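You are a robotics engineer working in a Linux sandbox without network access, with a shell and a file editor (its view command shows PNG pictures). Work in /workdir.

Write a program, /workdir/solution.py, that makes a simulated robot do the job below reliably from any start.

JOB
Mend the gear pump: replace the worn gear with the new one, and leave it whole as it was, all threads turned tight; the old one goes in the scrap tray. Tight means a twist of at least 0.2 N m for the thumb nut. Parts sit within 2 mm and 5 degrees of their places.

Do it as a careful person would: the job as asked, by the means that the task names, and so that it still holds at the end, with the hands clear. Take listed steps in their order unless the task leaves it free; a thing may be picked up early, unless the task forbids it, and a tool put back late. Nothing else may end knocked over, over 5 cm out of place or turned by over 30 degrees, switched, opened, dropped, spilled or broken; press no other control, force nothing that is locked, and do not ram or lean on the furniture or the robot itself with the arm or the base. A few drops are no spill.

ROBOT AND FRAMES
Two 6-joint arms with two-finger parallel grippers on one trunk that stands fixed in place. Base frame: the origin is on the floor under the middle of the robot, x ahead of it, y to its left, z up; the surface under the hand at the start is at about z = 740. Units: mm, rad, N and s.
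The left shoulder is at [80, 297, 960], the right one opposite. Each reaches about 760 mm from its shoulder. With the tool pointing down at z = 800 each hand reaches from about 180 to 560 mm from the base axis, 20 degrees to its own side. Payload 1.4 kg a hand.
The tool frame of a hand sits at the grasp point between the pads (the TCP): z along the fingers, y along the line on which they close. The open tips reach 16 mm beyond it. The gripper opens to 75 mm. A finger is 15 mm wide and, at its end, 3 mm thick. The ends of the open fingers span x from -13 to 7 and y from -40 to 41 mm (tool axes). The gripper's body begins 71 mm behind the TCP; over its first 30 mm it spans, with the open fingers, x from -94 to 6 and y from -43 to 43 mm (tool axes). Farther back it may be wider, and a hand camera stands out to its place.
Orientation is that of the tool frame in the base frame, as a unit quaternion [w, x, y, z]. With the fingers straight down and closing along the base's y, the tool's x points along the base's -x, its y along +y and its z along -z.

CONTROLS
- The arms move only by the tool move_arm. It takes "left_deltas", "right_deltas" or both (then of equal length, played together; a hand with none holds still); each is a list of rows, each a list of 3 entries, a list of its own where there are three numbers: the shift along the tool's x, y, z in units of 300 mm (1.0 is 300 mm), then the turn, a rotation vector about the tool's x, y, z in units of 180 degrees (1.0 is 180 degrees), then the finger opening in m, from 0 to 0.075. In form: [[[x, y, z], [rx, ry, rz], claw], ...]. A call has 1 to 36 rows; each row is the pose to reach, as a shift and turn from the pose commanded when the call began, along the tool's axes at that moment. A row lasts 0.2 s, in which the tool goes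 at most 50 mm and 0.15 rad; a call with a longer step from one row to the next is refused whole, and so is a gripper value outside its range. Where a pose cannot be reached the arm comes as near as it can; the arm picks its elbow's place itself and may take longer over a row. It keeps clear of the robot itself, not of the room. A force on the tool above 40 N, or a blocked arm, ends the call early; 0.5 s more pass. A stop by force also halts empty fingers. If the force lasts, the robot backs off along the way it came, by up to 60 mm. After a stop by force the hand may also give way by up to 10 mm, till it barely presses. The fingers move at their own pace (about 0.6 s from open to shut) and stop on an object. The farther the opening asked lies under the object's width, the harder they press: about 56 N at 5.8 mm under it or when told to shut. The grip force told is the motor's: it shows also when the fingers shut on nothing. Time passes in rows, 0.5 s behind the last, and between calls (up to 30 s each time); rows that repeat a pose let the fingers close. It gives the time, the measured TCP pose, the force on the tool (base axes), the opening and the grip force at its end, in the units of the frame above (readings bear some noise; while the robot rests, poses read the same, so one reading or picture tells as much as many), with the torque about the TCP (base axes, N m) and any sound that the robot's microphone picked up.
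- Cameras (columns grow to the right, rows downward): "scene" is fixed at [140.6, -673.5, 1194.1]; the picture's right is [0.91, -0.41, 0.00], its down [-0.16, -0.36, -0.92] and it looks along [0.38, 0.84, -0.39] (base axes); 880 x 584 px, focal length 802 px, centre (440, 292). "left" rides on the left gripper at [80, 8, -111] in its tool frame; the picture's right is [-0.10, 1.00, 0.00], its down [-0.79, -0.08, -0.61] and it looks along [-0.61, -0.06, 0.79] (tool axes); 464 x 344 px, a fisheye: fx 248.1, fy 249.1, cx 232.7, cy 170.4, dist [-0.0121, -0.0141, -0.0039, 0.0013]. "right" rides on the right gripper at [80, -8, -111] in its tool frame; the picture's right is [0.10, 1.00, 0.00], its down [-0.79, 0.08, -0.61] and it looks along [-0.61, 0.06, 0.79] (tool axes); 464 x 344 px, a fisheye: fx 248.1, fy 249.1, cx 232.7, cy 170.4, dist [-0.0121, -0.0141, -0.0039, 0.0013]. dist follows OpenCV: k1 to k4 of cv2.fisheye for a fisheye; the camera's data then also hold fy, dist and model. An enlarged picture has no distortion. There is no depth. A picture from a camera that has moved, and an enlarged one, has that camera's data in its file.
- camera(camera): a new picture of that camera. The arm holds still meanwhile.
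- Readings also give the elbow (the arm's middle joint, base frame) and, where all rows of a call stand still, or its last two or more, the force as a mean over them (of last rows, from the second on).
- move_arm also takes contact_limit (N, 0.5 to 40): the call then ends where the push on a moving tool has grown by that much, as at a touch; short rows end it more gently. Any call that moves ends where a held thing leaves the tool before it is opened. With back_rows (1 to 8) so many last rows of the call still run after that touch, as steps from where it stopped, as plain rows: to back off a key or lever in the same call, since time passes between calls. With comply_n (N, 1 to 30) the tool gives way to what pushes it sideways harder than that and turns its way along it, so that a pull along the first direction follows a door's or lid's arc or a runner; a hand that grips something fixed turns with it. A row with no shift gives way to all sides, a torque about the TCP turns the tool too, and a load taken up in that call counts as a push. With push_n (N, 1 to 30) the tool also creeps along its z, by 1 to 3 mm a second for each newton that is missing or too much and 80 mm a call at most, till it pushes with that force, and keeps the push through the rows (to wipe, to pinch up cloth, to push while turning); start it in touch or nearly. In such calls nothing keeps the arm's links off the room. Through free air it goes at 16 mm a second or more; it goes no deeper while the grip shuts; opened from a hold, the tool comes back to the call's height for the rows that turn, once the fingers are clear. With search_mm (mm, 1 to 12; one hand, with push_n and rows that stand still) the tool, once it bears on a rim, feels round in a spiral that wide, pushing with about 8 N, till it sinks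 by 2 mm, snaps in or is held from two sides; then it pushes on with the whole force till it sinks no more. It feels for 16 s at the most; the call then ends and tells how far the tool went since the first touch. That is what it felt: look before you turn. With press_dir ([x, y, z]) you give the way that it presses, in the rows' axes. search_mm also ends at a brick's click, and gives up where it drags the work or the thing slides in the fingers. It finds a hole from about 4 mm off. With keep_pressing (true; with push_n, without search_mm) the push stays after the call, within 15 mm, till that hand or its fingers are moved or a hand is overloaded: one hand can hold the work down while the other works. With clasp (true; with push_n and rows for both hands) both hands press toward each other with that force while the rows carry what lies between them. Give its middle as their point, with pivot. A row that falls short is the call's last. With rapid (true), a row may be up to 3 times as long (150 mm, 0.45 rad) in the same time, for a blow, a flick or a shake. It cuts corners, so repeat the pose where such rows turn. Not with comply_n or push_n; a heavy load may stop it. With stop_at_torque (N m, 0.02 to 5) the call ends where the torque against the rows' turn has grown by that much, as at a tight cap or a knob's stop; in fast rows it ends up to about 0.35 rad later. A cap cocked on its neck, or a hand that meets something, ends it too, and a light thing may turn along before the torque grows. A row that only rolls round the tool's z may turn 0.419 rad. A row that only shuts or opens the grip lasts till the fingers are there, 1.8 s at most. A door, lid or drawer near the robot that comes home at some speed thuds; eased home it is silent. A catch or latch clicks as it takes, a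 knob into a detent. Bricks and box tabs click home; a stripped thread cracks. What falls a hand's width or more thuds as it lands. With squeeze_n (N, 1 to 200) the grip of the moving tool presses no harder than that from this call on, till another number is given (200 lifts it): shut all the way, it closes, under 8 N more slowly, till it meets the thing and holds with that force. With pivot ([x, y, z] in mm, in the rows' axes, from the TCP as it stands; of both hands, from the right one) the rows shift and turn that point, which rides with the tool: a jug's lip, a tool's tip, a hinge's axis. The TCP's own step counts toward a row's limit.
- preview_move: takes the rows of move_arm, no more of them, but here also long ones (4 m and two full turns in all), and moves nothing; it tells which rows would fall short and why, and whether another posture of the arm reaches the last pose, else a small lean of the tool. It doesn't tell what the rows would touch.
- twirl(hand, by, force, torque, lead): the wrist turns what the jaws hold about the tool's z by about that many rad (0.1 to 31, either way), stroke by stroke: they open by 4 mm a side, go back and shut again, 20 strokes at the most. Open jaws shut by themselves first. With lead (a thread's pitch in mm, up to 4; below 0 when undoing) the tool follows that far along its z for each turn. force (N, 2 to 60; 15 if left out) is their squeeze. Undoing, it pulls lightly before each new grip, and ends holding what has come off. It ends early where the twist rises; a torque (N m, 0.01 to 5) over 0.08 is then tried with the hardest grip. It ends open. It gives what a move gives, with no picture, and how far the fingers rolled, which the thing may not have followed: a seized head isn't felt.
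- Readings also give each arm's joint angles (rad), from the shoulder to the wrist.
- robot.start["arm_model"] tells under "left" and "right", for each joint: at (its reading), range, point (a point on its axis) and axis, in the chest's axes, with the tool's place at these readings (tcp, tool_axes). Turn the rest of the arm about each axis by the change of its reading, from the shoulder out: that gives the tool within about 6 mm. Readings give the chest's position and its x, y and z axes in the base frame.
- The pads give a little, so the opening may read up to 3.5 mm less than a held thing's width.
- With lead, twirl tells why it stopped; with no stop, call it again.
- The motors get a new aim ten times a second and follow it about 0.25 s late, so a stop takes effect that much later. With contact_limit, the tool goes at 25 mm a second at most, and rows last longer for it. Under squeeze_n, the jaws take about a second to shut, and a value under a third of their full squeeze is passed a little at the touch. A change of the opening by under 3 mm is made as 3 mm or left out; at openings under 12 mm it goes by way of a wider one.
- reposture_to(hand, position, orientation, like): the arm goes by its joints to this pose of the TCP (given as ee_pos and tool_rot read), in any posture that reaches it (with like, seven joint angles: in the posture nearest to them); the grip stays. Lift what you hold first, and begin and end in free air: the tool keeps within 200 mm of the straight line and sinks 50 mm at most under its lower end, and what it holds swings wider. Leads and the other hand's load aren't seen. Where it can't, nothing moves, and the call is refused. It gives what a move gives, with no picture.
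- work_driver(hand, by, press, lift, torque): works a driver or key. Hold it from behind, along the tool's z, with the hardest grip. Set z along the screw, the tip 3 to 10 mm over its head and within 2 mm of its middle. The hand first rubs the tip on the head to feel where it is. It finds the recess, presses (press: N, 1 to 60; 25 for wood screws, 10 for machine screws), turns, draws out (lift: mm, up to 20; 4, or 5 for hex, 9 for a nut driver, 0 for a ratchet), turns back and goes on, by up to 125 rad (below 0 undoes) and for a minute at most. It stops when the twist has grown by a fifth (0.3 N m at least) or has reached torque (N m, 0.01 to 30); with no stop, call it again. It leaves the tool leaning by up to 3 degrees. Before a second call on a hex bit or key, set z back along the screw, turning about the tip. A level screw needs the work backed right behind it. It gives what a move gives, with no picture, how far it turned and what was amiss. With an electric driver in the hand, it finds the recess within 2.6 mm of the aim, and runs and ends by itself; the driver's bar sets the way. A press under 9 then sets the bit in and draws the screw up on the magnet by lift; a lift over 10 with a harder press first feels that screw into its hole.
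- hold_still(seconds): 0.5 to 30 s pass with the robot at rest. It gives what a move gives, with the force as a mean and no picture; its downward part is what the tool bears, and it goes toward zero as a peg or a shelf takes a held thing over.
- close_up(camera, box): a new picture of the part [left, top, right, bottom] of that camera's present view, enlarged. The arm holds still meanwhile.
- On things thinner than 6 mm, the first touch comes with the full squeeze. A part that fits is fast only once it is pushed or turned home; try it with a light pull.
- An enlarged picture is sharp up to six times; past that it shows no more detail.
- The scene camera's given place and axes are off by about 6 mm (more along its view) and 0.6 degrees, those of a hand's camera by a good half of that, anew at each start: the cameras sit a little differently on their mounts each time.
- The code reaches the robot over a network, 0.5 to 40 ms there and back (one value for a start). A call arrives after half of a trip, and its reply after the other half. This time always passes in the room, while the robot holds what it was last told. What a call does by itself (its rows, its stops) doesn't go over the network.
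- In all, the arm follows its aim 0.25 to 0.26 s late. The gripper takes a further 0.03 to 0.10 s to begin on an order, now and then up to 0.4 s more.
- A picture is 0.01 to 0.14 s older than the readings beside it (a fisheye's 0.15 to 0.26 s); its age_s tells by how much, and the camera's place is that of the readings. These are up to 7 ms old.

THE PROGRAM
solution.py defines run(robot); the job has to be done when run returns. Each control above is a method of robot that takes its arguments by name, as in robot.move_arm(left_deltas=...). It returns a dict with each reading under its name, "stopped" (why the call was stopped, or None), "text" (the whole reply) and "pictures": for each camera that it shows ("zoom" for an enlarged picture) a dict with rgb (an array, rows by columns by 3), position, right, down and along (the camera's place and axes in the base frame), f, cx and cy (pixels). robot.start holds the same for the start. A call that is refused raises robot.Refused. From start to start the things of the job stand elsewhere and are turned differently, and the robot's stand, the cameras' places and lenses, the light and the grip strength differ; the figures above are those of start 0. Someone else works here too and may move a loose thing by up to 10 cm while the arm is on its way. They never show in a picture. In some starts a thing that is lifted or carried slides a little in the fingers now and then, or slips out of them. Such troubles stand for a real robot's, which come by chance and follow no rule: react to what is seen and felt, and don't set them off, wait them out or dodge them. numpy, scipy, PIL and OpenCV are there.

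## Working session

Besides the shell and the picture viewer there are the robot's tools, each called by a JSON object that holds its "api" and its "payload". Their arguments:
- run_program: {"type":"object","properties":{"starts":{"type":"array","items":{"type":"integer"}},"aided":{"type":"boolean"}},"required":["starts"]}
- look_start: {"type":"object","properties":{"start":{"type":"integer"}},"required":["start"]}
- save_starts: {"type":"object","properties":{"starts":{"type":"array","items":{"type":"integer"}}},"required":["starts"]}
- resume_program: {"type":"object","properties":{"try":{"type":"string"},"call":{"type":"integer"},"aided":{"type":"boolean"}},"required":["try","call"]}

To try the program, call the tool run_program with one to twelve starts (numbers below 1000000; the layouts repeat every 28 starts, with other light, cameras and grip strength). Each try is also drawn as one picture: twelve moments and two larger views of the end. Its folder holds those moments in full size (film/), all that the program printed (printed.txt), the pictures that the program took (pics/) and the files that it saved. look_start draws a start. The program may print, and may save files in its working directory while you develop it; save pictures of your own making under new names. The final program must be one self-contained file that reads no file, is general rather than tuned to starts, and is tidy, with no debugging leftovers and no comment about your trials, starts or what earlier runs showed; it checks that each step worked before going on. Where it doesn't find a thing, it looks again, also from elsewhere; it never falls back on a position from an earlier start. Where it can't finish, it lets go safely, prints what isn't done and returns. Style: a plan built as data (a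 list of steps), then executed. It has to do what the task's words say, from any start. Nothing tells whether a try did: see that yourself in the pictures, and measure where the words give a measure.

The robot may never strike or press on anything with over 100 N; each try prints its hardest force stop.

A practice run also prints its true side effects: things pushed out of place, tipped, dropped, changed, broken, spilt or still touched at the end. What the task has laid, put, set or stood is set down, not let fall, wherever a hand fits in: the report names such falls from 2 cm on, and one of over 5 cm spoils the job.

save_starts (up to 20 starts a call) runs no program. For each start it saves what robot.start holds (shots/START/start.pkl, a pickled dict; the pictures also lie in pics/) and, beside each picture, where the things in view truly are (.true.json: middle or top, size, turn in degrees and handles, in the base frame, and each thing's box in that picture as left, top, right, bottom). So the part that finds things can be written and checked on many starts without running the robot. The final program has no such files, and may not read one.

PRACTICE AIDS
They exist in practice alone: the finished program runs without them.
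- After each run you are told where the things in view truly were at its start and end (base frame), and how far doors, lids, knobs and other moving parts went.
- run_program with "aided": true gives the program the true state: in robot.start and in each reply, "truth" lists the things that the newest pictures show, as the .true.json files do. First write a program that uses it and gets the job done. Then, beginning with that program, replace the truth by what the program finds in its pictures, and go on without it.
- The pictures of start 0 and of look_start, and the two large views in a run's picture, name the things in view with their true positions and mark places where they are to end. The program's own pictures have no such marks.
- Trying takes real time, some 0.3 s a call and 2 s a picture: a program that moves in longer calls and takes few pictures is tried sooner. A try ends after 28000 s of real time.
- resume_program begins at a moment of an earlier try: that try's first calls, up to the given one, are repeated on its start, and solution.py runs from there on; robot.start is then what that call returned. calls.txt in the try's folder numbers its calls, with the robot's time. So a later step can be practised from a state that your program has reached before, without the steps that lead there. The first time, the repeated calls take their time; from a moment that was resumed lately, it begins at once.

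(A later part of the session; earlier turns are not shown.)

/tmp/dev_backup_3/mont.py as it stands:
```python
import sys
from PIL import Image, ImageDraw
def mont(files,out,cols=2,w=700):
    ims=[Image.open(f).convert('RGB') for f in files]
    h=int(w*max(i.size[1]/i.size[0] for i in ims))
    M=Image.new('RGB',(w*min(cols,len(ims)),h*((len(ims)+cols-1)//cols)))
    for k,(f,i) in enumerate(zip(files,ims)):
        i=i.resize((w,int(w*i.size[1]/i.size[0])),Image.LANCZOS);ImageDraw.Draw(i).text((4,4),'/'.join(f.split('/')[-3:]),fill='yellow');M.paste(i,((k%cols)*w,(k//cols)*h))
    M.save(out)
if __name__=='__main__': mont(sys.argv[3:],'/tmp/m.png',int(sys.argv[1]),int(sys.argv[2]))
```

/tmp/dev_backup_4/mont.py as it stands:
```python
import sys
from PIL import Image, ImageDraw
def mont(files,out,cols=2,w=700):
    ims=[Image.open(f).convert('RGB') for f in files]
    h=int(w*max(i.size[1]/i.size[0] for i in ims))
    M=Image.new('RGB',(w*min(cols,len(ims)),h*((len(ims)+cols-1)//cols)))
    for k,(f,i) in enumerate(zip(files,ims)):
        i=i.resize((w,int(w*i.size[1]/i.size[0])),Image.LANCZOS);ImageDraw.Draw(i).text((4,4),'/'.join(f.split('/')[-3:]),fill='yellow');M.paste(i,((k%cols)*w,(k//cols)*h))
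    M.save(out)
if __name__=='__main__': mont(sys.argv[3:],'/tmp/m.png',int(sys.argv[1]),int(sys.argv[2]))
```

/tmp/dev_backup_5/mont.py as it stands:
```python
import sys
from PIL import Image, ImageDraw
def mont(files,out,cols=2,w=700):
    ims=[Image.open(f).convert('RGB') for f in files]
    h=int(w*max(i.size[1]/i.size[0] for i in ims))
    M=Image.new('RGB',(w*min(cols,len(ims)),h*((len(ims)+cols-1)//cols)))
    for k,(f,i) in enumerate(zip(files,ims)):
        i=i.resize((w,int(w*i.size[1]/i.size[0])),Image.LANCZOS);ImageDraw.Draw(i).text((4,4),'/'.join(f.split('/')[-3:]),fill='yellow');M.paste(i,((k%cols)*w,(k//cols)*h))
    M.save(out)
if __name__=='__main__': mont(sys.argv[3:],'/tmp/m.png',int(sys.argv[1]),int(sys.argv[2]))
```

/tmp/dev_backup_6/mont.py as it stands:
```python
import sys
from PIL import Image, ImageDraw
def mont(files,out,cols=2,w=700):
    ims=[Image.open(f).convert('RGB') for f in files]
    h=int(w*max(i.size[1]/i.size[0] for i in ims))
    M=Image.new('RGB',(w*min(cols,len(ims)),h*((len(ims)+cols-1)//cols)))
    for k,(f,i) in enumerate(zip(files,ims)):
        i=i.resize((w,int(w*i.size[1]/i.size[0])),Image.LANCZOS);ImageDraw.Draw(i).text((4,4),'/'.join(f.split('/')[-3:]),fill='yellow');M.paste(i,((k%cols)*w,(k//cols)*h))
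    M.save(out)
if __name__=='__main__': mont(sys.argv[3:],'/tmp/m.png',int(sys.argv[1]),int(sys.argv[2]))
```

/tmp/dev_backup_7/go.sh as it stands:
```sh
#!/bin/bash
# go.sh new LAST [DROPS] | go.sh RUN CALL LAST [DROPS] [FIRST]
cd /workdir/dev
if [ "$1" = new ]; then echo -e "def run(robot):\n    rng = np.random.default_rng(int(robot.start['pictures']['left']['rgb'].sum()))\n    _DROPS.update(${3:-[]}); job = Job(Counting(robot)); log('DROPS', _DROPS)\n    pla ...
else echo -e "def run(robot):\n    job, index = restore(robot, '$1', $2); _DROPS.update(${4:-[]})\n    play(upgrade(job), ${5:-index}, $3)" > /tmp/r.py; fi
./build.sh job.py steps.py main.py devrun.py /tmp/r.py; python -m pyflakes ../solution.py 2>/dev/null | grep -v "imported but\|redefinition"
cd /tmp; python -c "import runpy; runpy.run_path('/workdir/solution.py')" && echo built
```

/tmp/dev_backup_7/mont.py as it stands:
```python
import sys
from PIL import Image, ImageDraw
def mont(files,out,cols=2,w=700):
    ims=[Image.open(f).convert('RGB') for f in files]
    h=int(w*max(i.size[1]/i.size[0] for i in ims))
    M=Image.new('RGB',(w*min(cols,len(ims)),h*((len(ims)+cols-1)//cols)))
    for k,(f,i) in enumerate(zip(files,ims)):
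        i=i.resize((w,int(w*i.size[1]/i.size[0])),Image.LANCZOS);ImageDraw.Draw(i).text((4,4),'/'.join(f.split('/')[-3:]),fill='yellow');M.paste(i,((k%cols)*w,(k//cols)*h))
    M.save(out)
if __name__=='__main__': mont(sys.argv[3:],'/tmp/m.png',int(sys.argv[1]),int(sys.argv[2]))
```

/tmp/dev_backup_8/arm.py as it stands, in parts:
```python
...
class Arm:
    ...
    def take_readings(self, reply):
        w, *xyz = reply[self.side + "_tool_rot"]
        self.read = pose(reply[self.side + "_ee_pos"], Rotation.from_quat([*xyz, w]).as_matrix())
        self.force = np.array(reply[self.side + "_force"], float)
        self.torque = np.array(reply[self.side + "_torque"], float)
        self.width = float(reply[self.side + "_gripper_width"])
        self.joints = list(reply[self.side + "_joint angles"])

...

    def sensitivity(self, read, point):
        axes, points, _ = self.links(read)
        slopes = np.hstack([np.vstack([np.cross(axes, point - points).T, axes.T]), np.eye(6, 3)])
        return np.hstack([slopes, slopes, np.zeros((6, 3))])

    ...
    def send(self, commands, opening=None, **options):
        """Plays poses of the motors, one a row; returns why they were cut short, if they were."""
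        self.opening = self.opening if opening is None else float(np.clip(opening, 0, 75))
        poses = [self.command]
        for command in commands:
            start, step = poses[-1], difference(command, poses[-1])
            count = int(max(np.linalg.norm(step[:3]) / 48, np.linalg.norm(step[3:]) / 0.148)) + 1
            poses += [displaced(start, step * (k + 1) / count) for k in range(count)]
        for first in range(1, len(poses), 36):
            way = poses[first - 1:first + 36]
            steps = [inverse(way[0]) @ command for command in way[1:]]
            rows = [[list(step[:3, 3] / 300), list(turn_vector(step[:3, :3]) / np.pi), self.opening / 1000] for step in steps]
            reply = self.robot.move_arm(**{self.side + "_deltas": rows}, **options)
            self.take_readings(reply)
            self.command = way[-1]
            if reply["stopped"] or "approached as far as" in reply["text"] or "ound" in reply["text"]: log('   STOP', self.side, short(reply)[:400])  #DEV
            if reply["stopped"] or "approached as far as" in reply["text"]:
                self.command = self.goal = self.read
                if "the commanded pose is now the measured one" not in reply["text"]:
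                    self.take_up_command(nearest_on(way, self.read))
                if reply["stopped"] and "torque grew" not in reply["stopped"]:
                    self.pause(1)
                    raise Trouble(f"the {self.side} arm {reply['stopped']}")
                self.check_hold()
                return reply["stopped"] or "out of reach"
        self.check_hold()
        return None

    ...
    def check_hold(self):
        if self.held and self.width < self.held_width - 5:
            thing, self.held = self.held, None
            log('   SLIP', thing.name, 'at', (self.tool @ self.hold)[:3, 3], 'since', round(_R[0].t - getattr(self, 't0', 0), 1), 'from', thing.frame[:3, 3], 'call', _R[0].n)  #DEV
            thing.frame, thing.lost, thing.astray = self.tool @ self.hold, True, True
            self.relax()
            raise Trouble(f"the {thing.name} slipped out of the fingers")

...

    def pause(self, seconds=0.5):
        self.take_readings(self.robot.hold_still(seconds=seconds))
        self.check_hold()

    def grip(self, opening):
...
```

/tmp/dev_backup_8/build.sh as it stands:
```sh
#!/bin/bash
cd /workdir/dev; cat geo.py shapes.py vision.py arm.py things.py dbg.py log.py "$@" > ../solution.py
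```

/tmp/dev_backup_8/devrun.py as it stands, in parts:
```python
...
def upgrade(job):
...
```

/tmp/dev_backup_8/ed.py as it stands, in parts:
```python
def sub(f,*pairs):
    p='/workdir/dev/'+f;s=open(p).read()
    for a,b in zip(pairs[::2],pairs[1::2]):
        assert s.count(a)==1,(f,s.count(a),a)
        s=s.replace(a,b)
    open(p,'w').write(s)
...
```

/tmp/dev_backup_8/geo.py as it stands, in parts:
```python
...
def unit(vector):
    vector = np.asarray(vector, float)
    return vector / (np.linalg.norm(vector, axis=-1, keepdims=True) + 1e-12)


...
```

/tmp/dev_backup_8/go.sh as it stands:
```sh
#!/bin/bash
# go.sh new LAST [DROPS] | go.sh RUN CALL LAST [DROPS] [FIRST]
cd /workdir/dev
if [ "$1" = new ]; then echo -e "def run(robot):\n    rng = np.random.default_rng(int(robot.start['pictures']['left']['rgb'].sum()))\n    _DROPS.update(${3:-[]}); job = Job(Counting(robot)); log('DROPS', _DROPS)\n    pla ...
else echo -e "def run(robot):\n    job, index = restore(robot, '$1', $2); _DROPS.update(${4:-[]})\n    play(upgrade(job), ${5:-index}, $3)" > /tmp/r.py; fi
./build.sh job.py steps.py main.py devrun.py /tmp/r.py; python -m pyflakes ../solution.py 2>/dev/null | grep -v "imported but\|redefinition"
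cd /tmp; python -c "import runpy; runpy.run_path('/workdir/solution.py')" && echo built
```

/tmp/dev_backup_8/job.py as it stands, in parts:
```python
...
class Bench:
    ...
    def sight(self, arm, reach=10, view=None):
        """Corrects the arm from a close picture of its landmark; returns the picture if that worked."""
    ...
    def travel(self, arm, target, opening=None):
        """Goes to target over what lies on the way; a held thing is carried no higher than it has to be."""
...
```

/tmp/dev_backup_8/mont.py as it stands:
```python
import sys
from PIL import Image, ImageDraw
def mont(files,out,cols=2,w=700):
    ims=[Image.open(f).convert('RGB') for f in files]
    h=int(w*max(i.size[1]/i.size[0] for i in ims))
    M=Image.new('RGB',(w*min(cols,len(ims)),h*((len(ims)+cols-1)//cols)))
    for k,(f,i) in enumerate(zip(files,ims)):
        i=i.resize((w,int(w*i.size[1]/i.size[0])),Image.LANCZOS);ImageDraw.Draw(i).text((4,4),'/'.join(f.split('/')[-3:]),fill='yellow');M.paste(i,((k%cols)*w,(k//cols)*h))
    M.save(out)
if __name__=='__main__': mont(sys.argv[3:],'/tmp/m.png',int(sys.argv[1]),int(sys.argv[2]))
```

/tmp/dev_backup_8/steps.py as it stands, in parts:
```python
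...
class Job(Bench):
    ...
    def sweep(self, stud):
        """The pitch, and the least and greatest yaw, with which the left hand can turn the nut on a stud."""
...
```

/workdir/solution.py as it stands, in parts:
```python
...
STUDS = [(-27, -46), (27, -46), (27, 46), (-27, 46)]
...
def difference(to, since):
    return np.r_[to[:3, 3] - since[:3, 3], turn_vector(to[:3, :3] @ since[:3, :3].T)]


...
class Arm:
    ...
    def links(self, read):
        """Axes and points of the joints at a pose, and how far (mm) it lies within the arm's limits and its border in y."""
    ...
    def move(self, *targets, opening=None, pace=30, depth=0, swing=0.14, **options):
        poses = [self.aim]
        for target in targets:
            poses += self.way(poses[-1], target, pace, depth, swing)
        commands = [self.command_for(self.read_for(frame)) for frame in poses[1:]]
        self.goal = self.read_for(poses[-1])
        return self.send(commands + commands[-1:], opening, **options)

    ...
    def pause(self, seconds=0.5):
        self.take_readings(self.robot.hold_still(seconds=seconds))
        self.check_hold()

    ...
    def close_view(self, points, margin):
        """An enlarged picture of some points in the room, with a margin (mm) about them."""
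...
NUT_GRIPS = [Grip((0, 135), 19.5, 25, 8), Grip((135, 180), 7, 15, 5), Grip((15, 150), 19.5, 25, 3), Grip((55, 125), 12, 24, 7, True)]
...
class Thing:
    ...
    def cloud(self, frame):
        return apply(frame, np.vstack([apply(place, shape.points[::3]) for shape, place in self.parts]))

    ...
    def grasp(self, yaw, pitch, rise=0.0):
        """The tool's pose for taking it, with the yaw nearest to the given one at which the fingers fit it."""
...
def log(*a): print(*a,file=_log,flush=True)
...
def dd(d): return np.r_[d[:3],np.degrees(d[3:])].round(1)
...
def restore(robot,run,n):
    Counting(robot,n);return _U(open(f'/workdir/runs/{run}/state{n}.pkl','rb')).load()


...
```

```bash
cd /workdir/runs/057_start172; cat log.txt | cut -c1-900; ls pics
```

```text
travel joints [ 0.4   1.18  0.    0.54  1.45  1.22 -1.37] F [11.5 -4.3 -0.6] T [0.07 0.05 0.  ] elbow [304.1, 198.1, 1059.9] miss [ 4.2 -4.7 16.5 -1.4 -2.5  0. ] slack 5.6 
  sight FAILED 0.28 637
  sight 0.63 644 corr [ 8.5 -3.  10.1 -0.9 -2.5 -0.2]
32 joints [ 0.4   1.17  0.    0.54  1.43  1.22 -1.37] F [10.8 -3.   0.2] T [0.05 0.07 0.05] elbow None miss [-0.1 -2.7 10.5 -0.7 -1.   0.1] slack 5.9 1.74 times; it has an f, cx and cy of its own
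  sight 0.64 669 corr [-6.7 -1.  -3.7  0.6  0.6 -0.6]
-95 20 45 joints [ 0.4   1.16  0.    0.45  1.5   1.22 -1.37] F [ 3.7 -0.8  1.1] T [ 0.04 -0.01  0.01] elbow None miss [-2.5 -2.  -0.4 -0.2  0.1  0. ] slack -8.1 1.95 times; it has an f, cx and cy of its own
  sight 0.64 679 corr [-3.6 -3.9 -1.8  0.4  0.3 -0.7]
-95 20 25 joints [ 0.41  1.12  0.    0.63  1.36  1.22 -1.36] F [-7.1  3.  -1.9] T [ 0.02 -0.11 -0.01] elbow None miss [-0.8 -2.2  3.4 -0.1  0.1  0.3] slack 9.9 1.73 times; it has an f, cx and cy of its own
  sight 0.57 739 corr [-2.  -5.5 -1.6 -0.1 -0.  -0.8]
-84 20 32 joints [ 0.41  1.07  0.    0.74  1.26  1.24 -1.15] F [-3.6  2.  -2.3] T [-0.02  0.04 -0.04] elbow None miss [ 3.3 -3.4 11.  -0.4 -1.3  0.4] slack 16.2 1.82 times; it has an f, cx and cy of its own
  sight 0.60 838 corr [-1.  -7.7 -1.3 -0.2 -0.4 -0.9]
-72 20 32 joints [ 0.42  1.01  0.    0.83  1.16  1.28 -0.94] F [2.6 0.1 0.5] T [-0.03  0.   -0.03] elbow None miss [ 1.3 -1.6  6.9  0.  -0.7  0.3] slack 22.8 1.62 times; it has an f, cx and cy of its own
  sight 0.65 601 corr [ -1.6 -10.4   1.   -0.4  -0.6  -0.9]
-95 20 32 joints [ 0.42  1.16  0.    0.54  1.43  1.22 -1.35] F [ 6.8 -2.9  0.4] T [0.03 0.05 0.02] elbow None miss [ 2.6 -1.9  8.2 -0.7 -0.9  0.2] slack 5.6 1.77 times; it has an f, cx and cy of its own
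  sight FAILED 0.20 569
  sight 0.63 567 corr [11.2 -8.1 14.2 -1.3 -3.4  0.5]
-95 14 32 joints [ 0.44  1.29  0.    0.29  1.56  1.29 -1.33] F [ 3.2 -0.7 -1.3] T [-0.01  0.08 -0.01] elbow None miss [ 3.1 -2.9 11.8  1.3 -1.1 -0.1] slack -4.8 1.78 times; it has an f, cx and cy of its own
  sight FAILED 0.13 574
  sight FAILED 0.14 521
-95 26 32 joints [ 0.37  0.96  0.    0.77  1.23  1.09 -1.39] F [-8.9  2.7  9.2] T [ 0.11 -0.26  0.13] elbow None miss [-15.    7.4 -39.4   4.5   6.9   0.7] slack 18.2 1.76 times; it has an f, cx and cy of its own
{'at': [0.43686, 0.10856, 0.0, 1.59261, 1.4495, 1.5605, 0.4304], 'range': [[-2.58309, 3.01942], [-1.53589, 2.05949], [0.0, 0.0], [0.03491, 3.05433], [-1.53589, 1.53589], [0.03491, 3.10669], [-2.05949, 2.05949]], 'point': [[60.0, 300.0, -40.9], [78.1, 291.5, 0.0], [78.1, 291.5, 0.0], [104.0, 279.4, 262.4], [331.2, 173.3, 290.1], [366.4, 156.9, 215.8], [330.1, 173.4, 180.8]], 'axis': [[0.0, 0.0, -1.0], [0.4231, 0.9061, 0.0], [0.0, 0.0, 0.0], [0.4231, 0.9061, 0.0], [0.4231, 0.9061, 0.0], [0.906, -0.4231, -0.0091], [0.0126, 0.0056, 0.9999]], 'slides': [False, False, False, False, False, False, False], 'tcp': [284.5, 173.0, 50.4], 'tool_axes': [[-0.9999, 0.0064, 0.0126], [0.0064, 1.0, -0.0056], [-0.0126, -0.0056, -0.9999]]}
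299_zoom.json
299_zoom.png
300_scene.json
300_scene.png
303_zoom.json
303_zoom.png
304_scene.json
304_scene.png
307_zoom.json
307_zoom.png
308_scene.json
308_scene.png
311_zoom.json
311_zoom.png
312_scene.json
312_scene.png
315_zoom.json
315_zoom.png
316_scene.json
316_scene.png
319_zoom.json
319_zoom.png
320_scene.json
320_scene.png
323_zoom.json
323_zoom.png
324_scene.json
324_scene.png
327_zoom.json
327_zoom.png
328_scene.json
328_scene.png
```

```bash
cd /workdir/runs/057_start172; python /workdir/dev/mont.py 2 800 pics/300_scene.png pics/324_scene.png pics/328_scene.png pics/327_zoom.png
```

```text
(no output)
```

View /tmp/m.png

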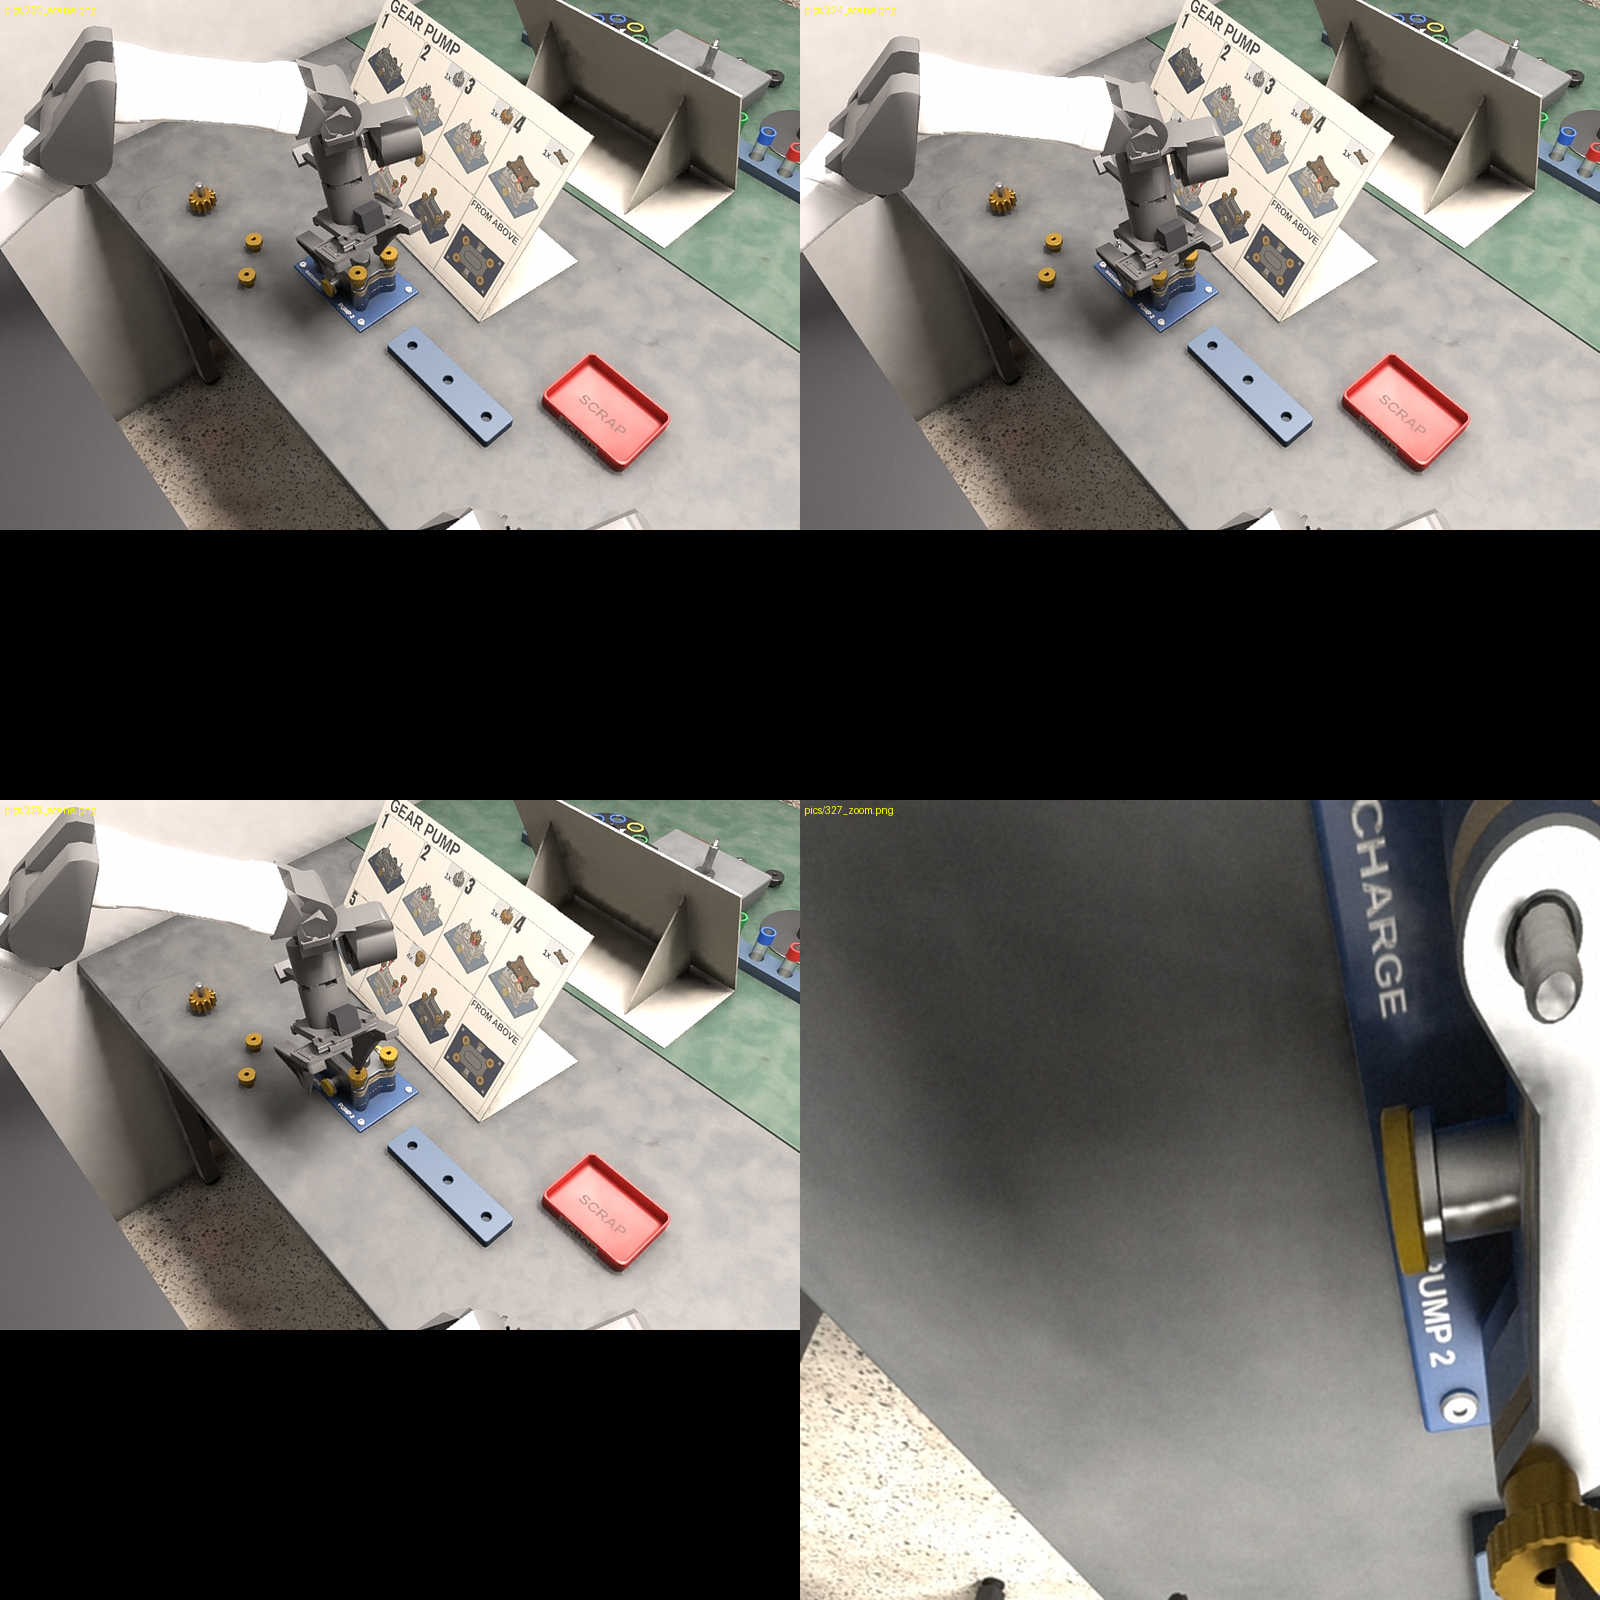

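```bash
cd /workdir/dev; cat > /tmp/r.py <<'E'
def run(robot):
    job, index = restore(robot, '056_start172', 252); job=upgrade(job)
    arm,nut=job.left,job.nuts[2]
    pitch, low, high = job.sweep(STUDS[2]); nut.grip=NUT_GRIPS[0]
    def tell(tag):
        log(tag,'t',_R[0].t,'joints',np.round(arm.joints,3).tolist(),'F',arm.force,'T',arm.torque,'miss',dd(difference(arm.goal,arm.read)),'slack',round(arm.links(arm.read)[2],1))
    job.travel(arm, nut.grasp(low, pitch, 32), 75); tell('travel')
    err,doubt=arm.error.copy(),arm.doubt.copy()
    for k in range(8):
        arm.pause(0.5+0.07*k);tell('hold')
        if k%2:
            view=arm.close_view(job.pump.cloud(job.pump.frame),25);job.sight(arm,25,view);arm.error,arm.doubt=err.copy(),doubt.copy()
    arm.move(nut.grasp(low,pitch-0.1,50));tell('moved')
    for k in range(8):
        arm.pause(0.5+0.07*k);tell('hold')
        if k%2:
            view=arm.close_view(job.pump.cloud(job.pump.frame),25);job.sight(arm,25,view);arm.error,arm.doubt=err.copy(),doubt.copy()
E
./build.sh job.py steps.py main.py devrun.py /tmp/r.py; cd /tmp; python -c "import runpy; runpy.run_path('/workdir/solution.py')" && echo built
```

```text
built
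```

{"api": "resume_program", "payload": {"try": "056_start172", "call": 252}}

```text
start 172: the program ran to its end; ended at 520 s after 28 calls; force stops 0; side effects: none; picture: runs/058_start172/film.png
truly, at the start (base frame, mm): new gear middle [446.0, -186.0, 768.0], turned -23.0 degrees; beige wear plate middle [538.0, 130.0, 786.0], turned -90.0 degrees; pump cover middle [538.0, 130.0, 801.0], turned -90.0 degrees; thumb nut middle [511.0, 176.0, 810.0], turned -90.0 degrees; thumb nut middle [565.0, 176.0, 810.0], turned -90.0 degrees; thumb nut middle [511.0, 84.0, 810.0], turned -90.0 degrees; thumb nut middle [565.0, 84.0, 810.0], turned -90.0 degrees; scrap top [638.0, -250.0, 744.0], turned -90.0 degrees; gear holder middle [518.0, -90.0, 749.0], turned -90.0 degrees
truly, at the end (base frame, mm): new gear middle [447.0, 403.0, 768.0], turned 37.0 degrees; beige wear plate middle [538.0, 130.0, 786.0], turned -90.0 degrees; pump cover middle [538.0, 130.0, 801.0], turned -90.0 degrees; thumb nut middle [415.0, 225.0, 752.0], turned -67.0 degrees; thumb nut middle [461.0, 277.0, 752.0], turned -123.0 degrees; thumb nut middle [511.0, 84.0, 810.0], turned -90.0 degrees; thumb nut middle [565.0, 84.0, 810.0], turned -90.0 degrees; scrap top [638.0, -250.0, 744.0], turned -90.0 degrees; gear holder middle [518.0, -90.0, 749.0], turned -90.0 degrees; leaflet middle [734.0, 156.0, 873.0], turned -95.0 degrees; green lead middle [458.0, -588.0, 743.0]; scrap tray middle [638.0, -250.0, 754.0], turned -90.0 degrees; green plug middle [577.0, -562.0, 747.0], turned -90.0 degrees; green plug middle [577.0, -614.0, 747.0], turned -90.0 degrees
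```

```bash
cd /workdir/runs/058_start172; cat log.txt | cut -c1-300
```

```text
travel t 493.6 joints [0.394, 1.196, 0.0, 0.501, 1.466, 1.216, -1.367] F [11.2 -4.3 -0.2] T [0.08 0.06 0.01] miss [ 3.1 -4.4 14.5 -1.  -2.5  0. ] slack 4.4
hold t 494.6 joints [0.394, 1.185, 0.0, 0.501, 1.456, 1.216, -1.367] F [ 9.9 -2.8  0.3] T [0.06 0.07 0.06] miss [-0.5 -2.8  9.2 -0.6 -1.4 -0. ] slack 4.2
hold t 495.7 joints [0.394, 1.166, 0.0, 0.527, 1.445, 1.216, -1.367] F [ 6.  -2.2  0.1] T [ 0.05  0.02 -0.01] miss [ 0.2 -2.7  6.5 -0.5 -1.1  0.1] slack 5.1
  sight 0.61 876 corr [-4.6  0.8 -7.1  0.7  1.  -0.2]
hold t 497.6 joints [0.394, 1.166, 0.0, 0.527, 1.445, 1.216, -1.367] F [ 1.7 -0.1 -0.4] T [ 0.04 -0.01  0.01] miss [ 0.2 -2.9  6.8 -0.5 -1.2 -0.1] slack 5.3
hold t 498.8 joints [0.394, 1.166, 0.0, 0.527, 1.445, 1.216, -1.367] F [ 1.1 -0.6 -0.2] T [0.04 0.06 0.01] miss [ 0.2 -2.9  6.7 -0.5 -1.1  0.1] slack 5.3
  sight 0.62 867 corr [-4.2 -3.3 -2.6  0.3  0.5 -0.4]
hold t 500.8 joints [0.394, 1.166, 0.0, 0.527, 1.445, 1.216, -1.367] F [ 1.3 -0.9 -0.3] T [ 0.04  0.04 -0.01] miss [ 0.1 -2.8  6.6 -0.5 -1.1  0.1] slack 5.1
hold t 502.2 joints [0.394, 1.166, 0.0, 0.527, 1.445, 1.216, -1.367] F [ 2.2 -0.5 -0.1] T [0.02 0.03 0.02] miss [ 0.1 -2.8  6.6 -0.5 -1.1  0.1] slack 5.1
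  sight 0.62 848 corr [-4.9 -8.  -2.6  0.1  0.4 -0.8]
hold t 504.3 joints [0.394, 1.166, 0.0, 0.527, 1.445, 1.216, -1.367] F [ 1.6 -0.1 -0.3] T [0.03 0.06 0.03] miss [ 0.1 -2.8  6.5 -0.5 -1.1  0.1] slack 5.1
hold t 505.8 joints [0.394, 1.166, 0.0, 0.527, 1.445, 1.216, -1.367] F [ 1.8 -0.7 -0.1] T [0.02 0.04 0.  ] miss [ 0.1 -2.7  6.4 -0.5 -1.1  0.1] slack 5.0
  sight 0.64 816 corr [ -6.1 -14.3  -2.6  -0.2   0.2  -1.4]
   STOP left left hand out of reach, approached as far as the arm can: row 1 (row 1: joint 4 at its end (1 is at the shoulder); short by 18.0 mm and 0.07 rad)
moved t 507.8 joints [0.417, 1.201, 0.0, 0.398, 1.517, 1.246, -1.353] F [ 3.1 -2.3  1.8] T [-0.02  0.09  0.  ] miss [-3.4  1.1 -7.6  0.6  1.4 -0. ] slack -1.8
hold t 508.8 joints [0.417, 1.237, 0.0, 0.361, 1.546, 1.246, -1.353] F [ 4.8 -1.   0.3] T [0.02 0.07 0.  ] miss [ 0.5 -0.6  1.5 -0.1 -0.2  0. ] slack -6.8
hold t 509.9 joints [0.417, 1.237, 0.0, 0.37, 1.546, 1.246, -1.353] F [ 3.6 -2.1  0. ] T [ 0.01  0.04 -0.01] miss [ 1.9 -1.3  3.3 -0.3 -0.7 -0. ] slack -8.2
  sight 0.61 839 corr [-18.2 -29.9  -4.7  -0.1   0.5  -3.6]
hold t 511.7 joints [0.417, 1.237, 0.0, 0.37, 1.546, 1.246, -1.353] F [ 4.5 -1.3 -0.3] T [0.04 0.07 0.01] miss [ 1.9 -1.3  3.3 -0.3 -0.7 -0. ] slack -8.2
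hold t 512.9 joints [0.417, 1.237, 0.0, 0.37, 1.546, 1.246, -1.353] F [ 3.6 -1.3 -1.3] T [0.01 0.07 0.  ] miss [ 1.9 -1.4  3.3 -0.3 -0.7 -0. ] slack -8.1
  sight 0.61 756 corr [-28.8 -65.6  -4.7  -1.3   0.4  -8. ]
hold t 514.8 joints [0.417, 1.237, 0.0, 0.37, 1.546, 1.246, -1.353] F [ 3.4 -0.6 -0.4] T [ 0.04  0.06 -0.04] miss [ 2.  -1.4  3.4 -0.3 -0.7 -0. ] slack -7.5
hold t 516.2 joints [0.417, 1.237, 0.0, 0.372, 1.546, 1.246, -1.353] F [ 2.6 -1.2 -0.3] T [ 0.05  0.07 -0.01] miss [ 2.  -1.4  3.4 -0.3 -0.7 -0. ] slack -7.5
  sight FAILED 0.13 860
hold t 518.4 joints [0.417, 1.237, 0.0, 0.372, 1.546, 1.246, -1.353] F [ 3.5 -1.9 -0.4] T [ 0.07  0.05 -0.02] miss [ 2.1 -1.4  3.4 -0.3 -0.7 -0. ] slack -7.1
hold t 519.9 joints [0.417, 1.237, 0.0, 0.372, 1.545, 1.246, -1.353] F [ 4.  -1.   0.6] T [ 0.    0.07 -0.02] miss [ 2.1 -1.4  3.4 -0.3 -0.7 -0. ] slack -7.1
  sight FAILED 0.14 838
```

```bash
cd /workdir/dev; cat ed.py; python - <<'E'
exec(open('ed.py').read())
sub('arm.py','''    def sensitivity(self, read, point):''','''    def elbow_angle(self, read):
        shoulder, elbow, pitch = self.links(read)[1][1:4]
        return np.arccos(min(unit(elbow - shoulder) @ unit(pitch - elbow), 0.98))

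    def sensitivity(self, read, point):''',
'''        """Plays poses of the motors, one a row; returns why they were cut short, if they were."""''',
'''        """Plays poses of the motors, one a row; returns why they were cut short, if they were.

        Near full stretch the rows are split, since a fast elbow sets the arm swinging.
        """''',
'''            count = int(max(np.linalg.norm(step[:3]) / 48, np.linalg.norm(step[3:]) / 0.148)) + 1
''','''            stretch = abs(np.log(self.elbow_angle(command) / self.elbow_angle(start)))
            count = int(max(np.linalg.norm(step[:3]) / 48, np.linalg.norm(step[3:]) / 0.148, stretch / 0.15)) + 1
''',
'''    def pause(self, seconds=0.5):
        self.take_readings(self.robot.hold_still(seconds=seconds))
        self.check_hold()
''','''    def pause(self):
        """Waits till the arm has come to rest."""
        for _ in range(6):
            before = self.read
            self.take_readings(self.robot.hold_still(seconds=0.5))
            self.check_hold()
            log('    rest', _, dd(difference(self.read, before))) if _ or np.linalg.norm(difference(self.read, before)[:3]) > 1 else 0  #DEV
            if np.linalg.norm(difference(self.read, before)[:3]) < 1:
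                return
''','self.pause(1)','self.pause()')
E
grep -n 'pause(' *.py | grep -v 'pause()'; ./go.sh 056_start172 252 8
```

```text
def sub(f,*pairs):
    p='/workdir/dev/'+f;s=open(p).read()
    for a,b in zip(pairs[::2],pairs[1::2]):
        assert s.count(a)==1,(f,s.count(a),a)
        s=s.replace(a,b)
    open(p,'w').write(s)
def between(f,a,b,new):
    p='/workdir/dev/'+f;s=open(p).read();assert s.count(a)==1,(f,s.count(a),a);i=s.index(a);j=s.index(b,i+1) if b else len(s)
    open(p,'w').write(s[:i]+new+s[j:])
arm.py:288:    def pause(self):
built
```

{"api": "resume_program", "payload": {"try": "056_start172", "call": 252}}

```text
start 172: the program ran to its end; ended at 950 s after 219 calls; force stops 0; side effects: none; picture: runs/059_start172/film.png
truly, at the start (base frame, mm): new gear middle [446.0, -186.0, 768.0], turned -23.0 degrees; beige wear plate middle [538.0, 130.0, 786.0], turned -90.0 degrees; pump cover middle [538.0, 130.0, 801.0], turned -90.0 degrees; thumb nut middle [511.0, 176.0, 810.0], turned -90.0 degrees; thumb nut middle [565.0, 176.0, 810.0], turned -90.0 degrees; thumb nut middle [511.0, 84.0, 810.0], turned -90.0 degrees; thumb nut middle [565.0, 84.0, 810.0], turned -90.0 degrees; scrap top [638.0, -250.0, 744.0], turned -90.0 degrees; gear holder middle [518.0, -90.0, 749.0], turned -90.0 degrees
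truly, at the end (base frame, mm): new gear middle [447.0, 403.0, 768.0], turned 37.0 degrees; beige wear plate middle [538.0, 130.0, 786.0], turned -90.0 degrees; pump cover middle [538.0, 130.0, 801.0], turned -90.0 degrees; thumb nut middle [415.0, 225.0, 752.0], turned -67.0 degrees; thumb nut middle [461.0, 277.0, 752.0], turned -123.0 degrees; thumb nut middle [413.0, 330.0, 752.0], turned -60.0 degrees; thumb nut middle [494.0, 331.0, 752.0], turned -51.0 degrees; scrap top [638.0, -250.0, 744.0], turned -90.0 degrees; leaflet middle [734.0, 156.0, 873.0], turned -95.0 degrees; green lead middle [458.0, -588.0, 743.0]; green plug middle [577.0, -562.0, 747.0], turned -90.0 degrees; gear holder middle [518.0, -90.0, 749.0], turned -90.0 degrees; green plug middle [577.0, -614.0, 747.0], turned -90.0 degrees
```

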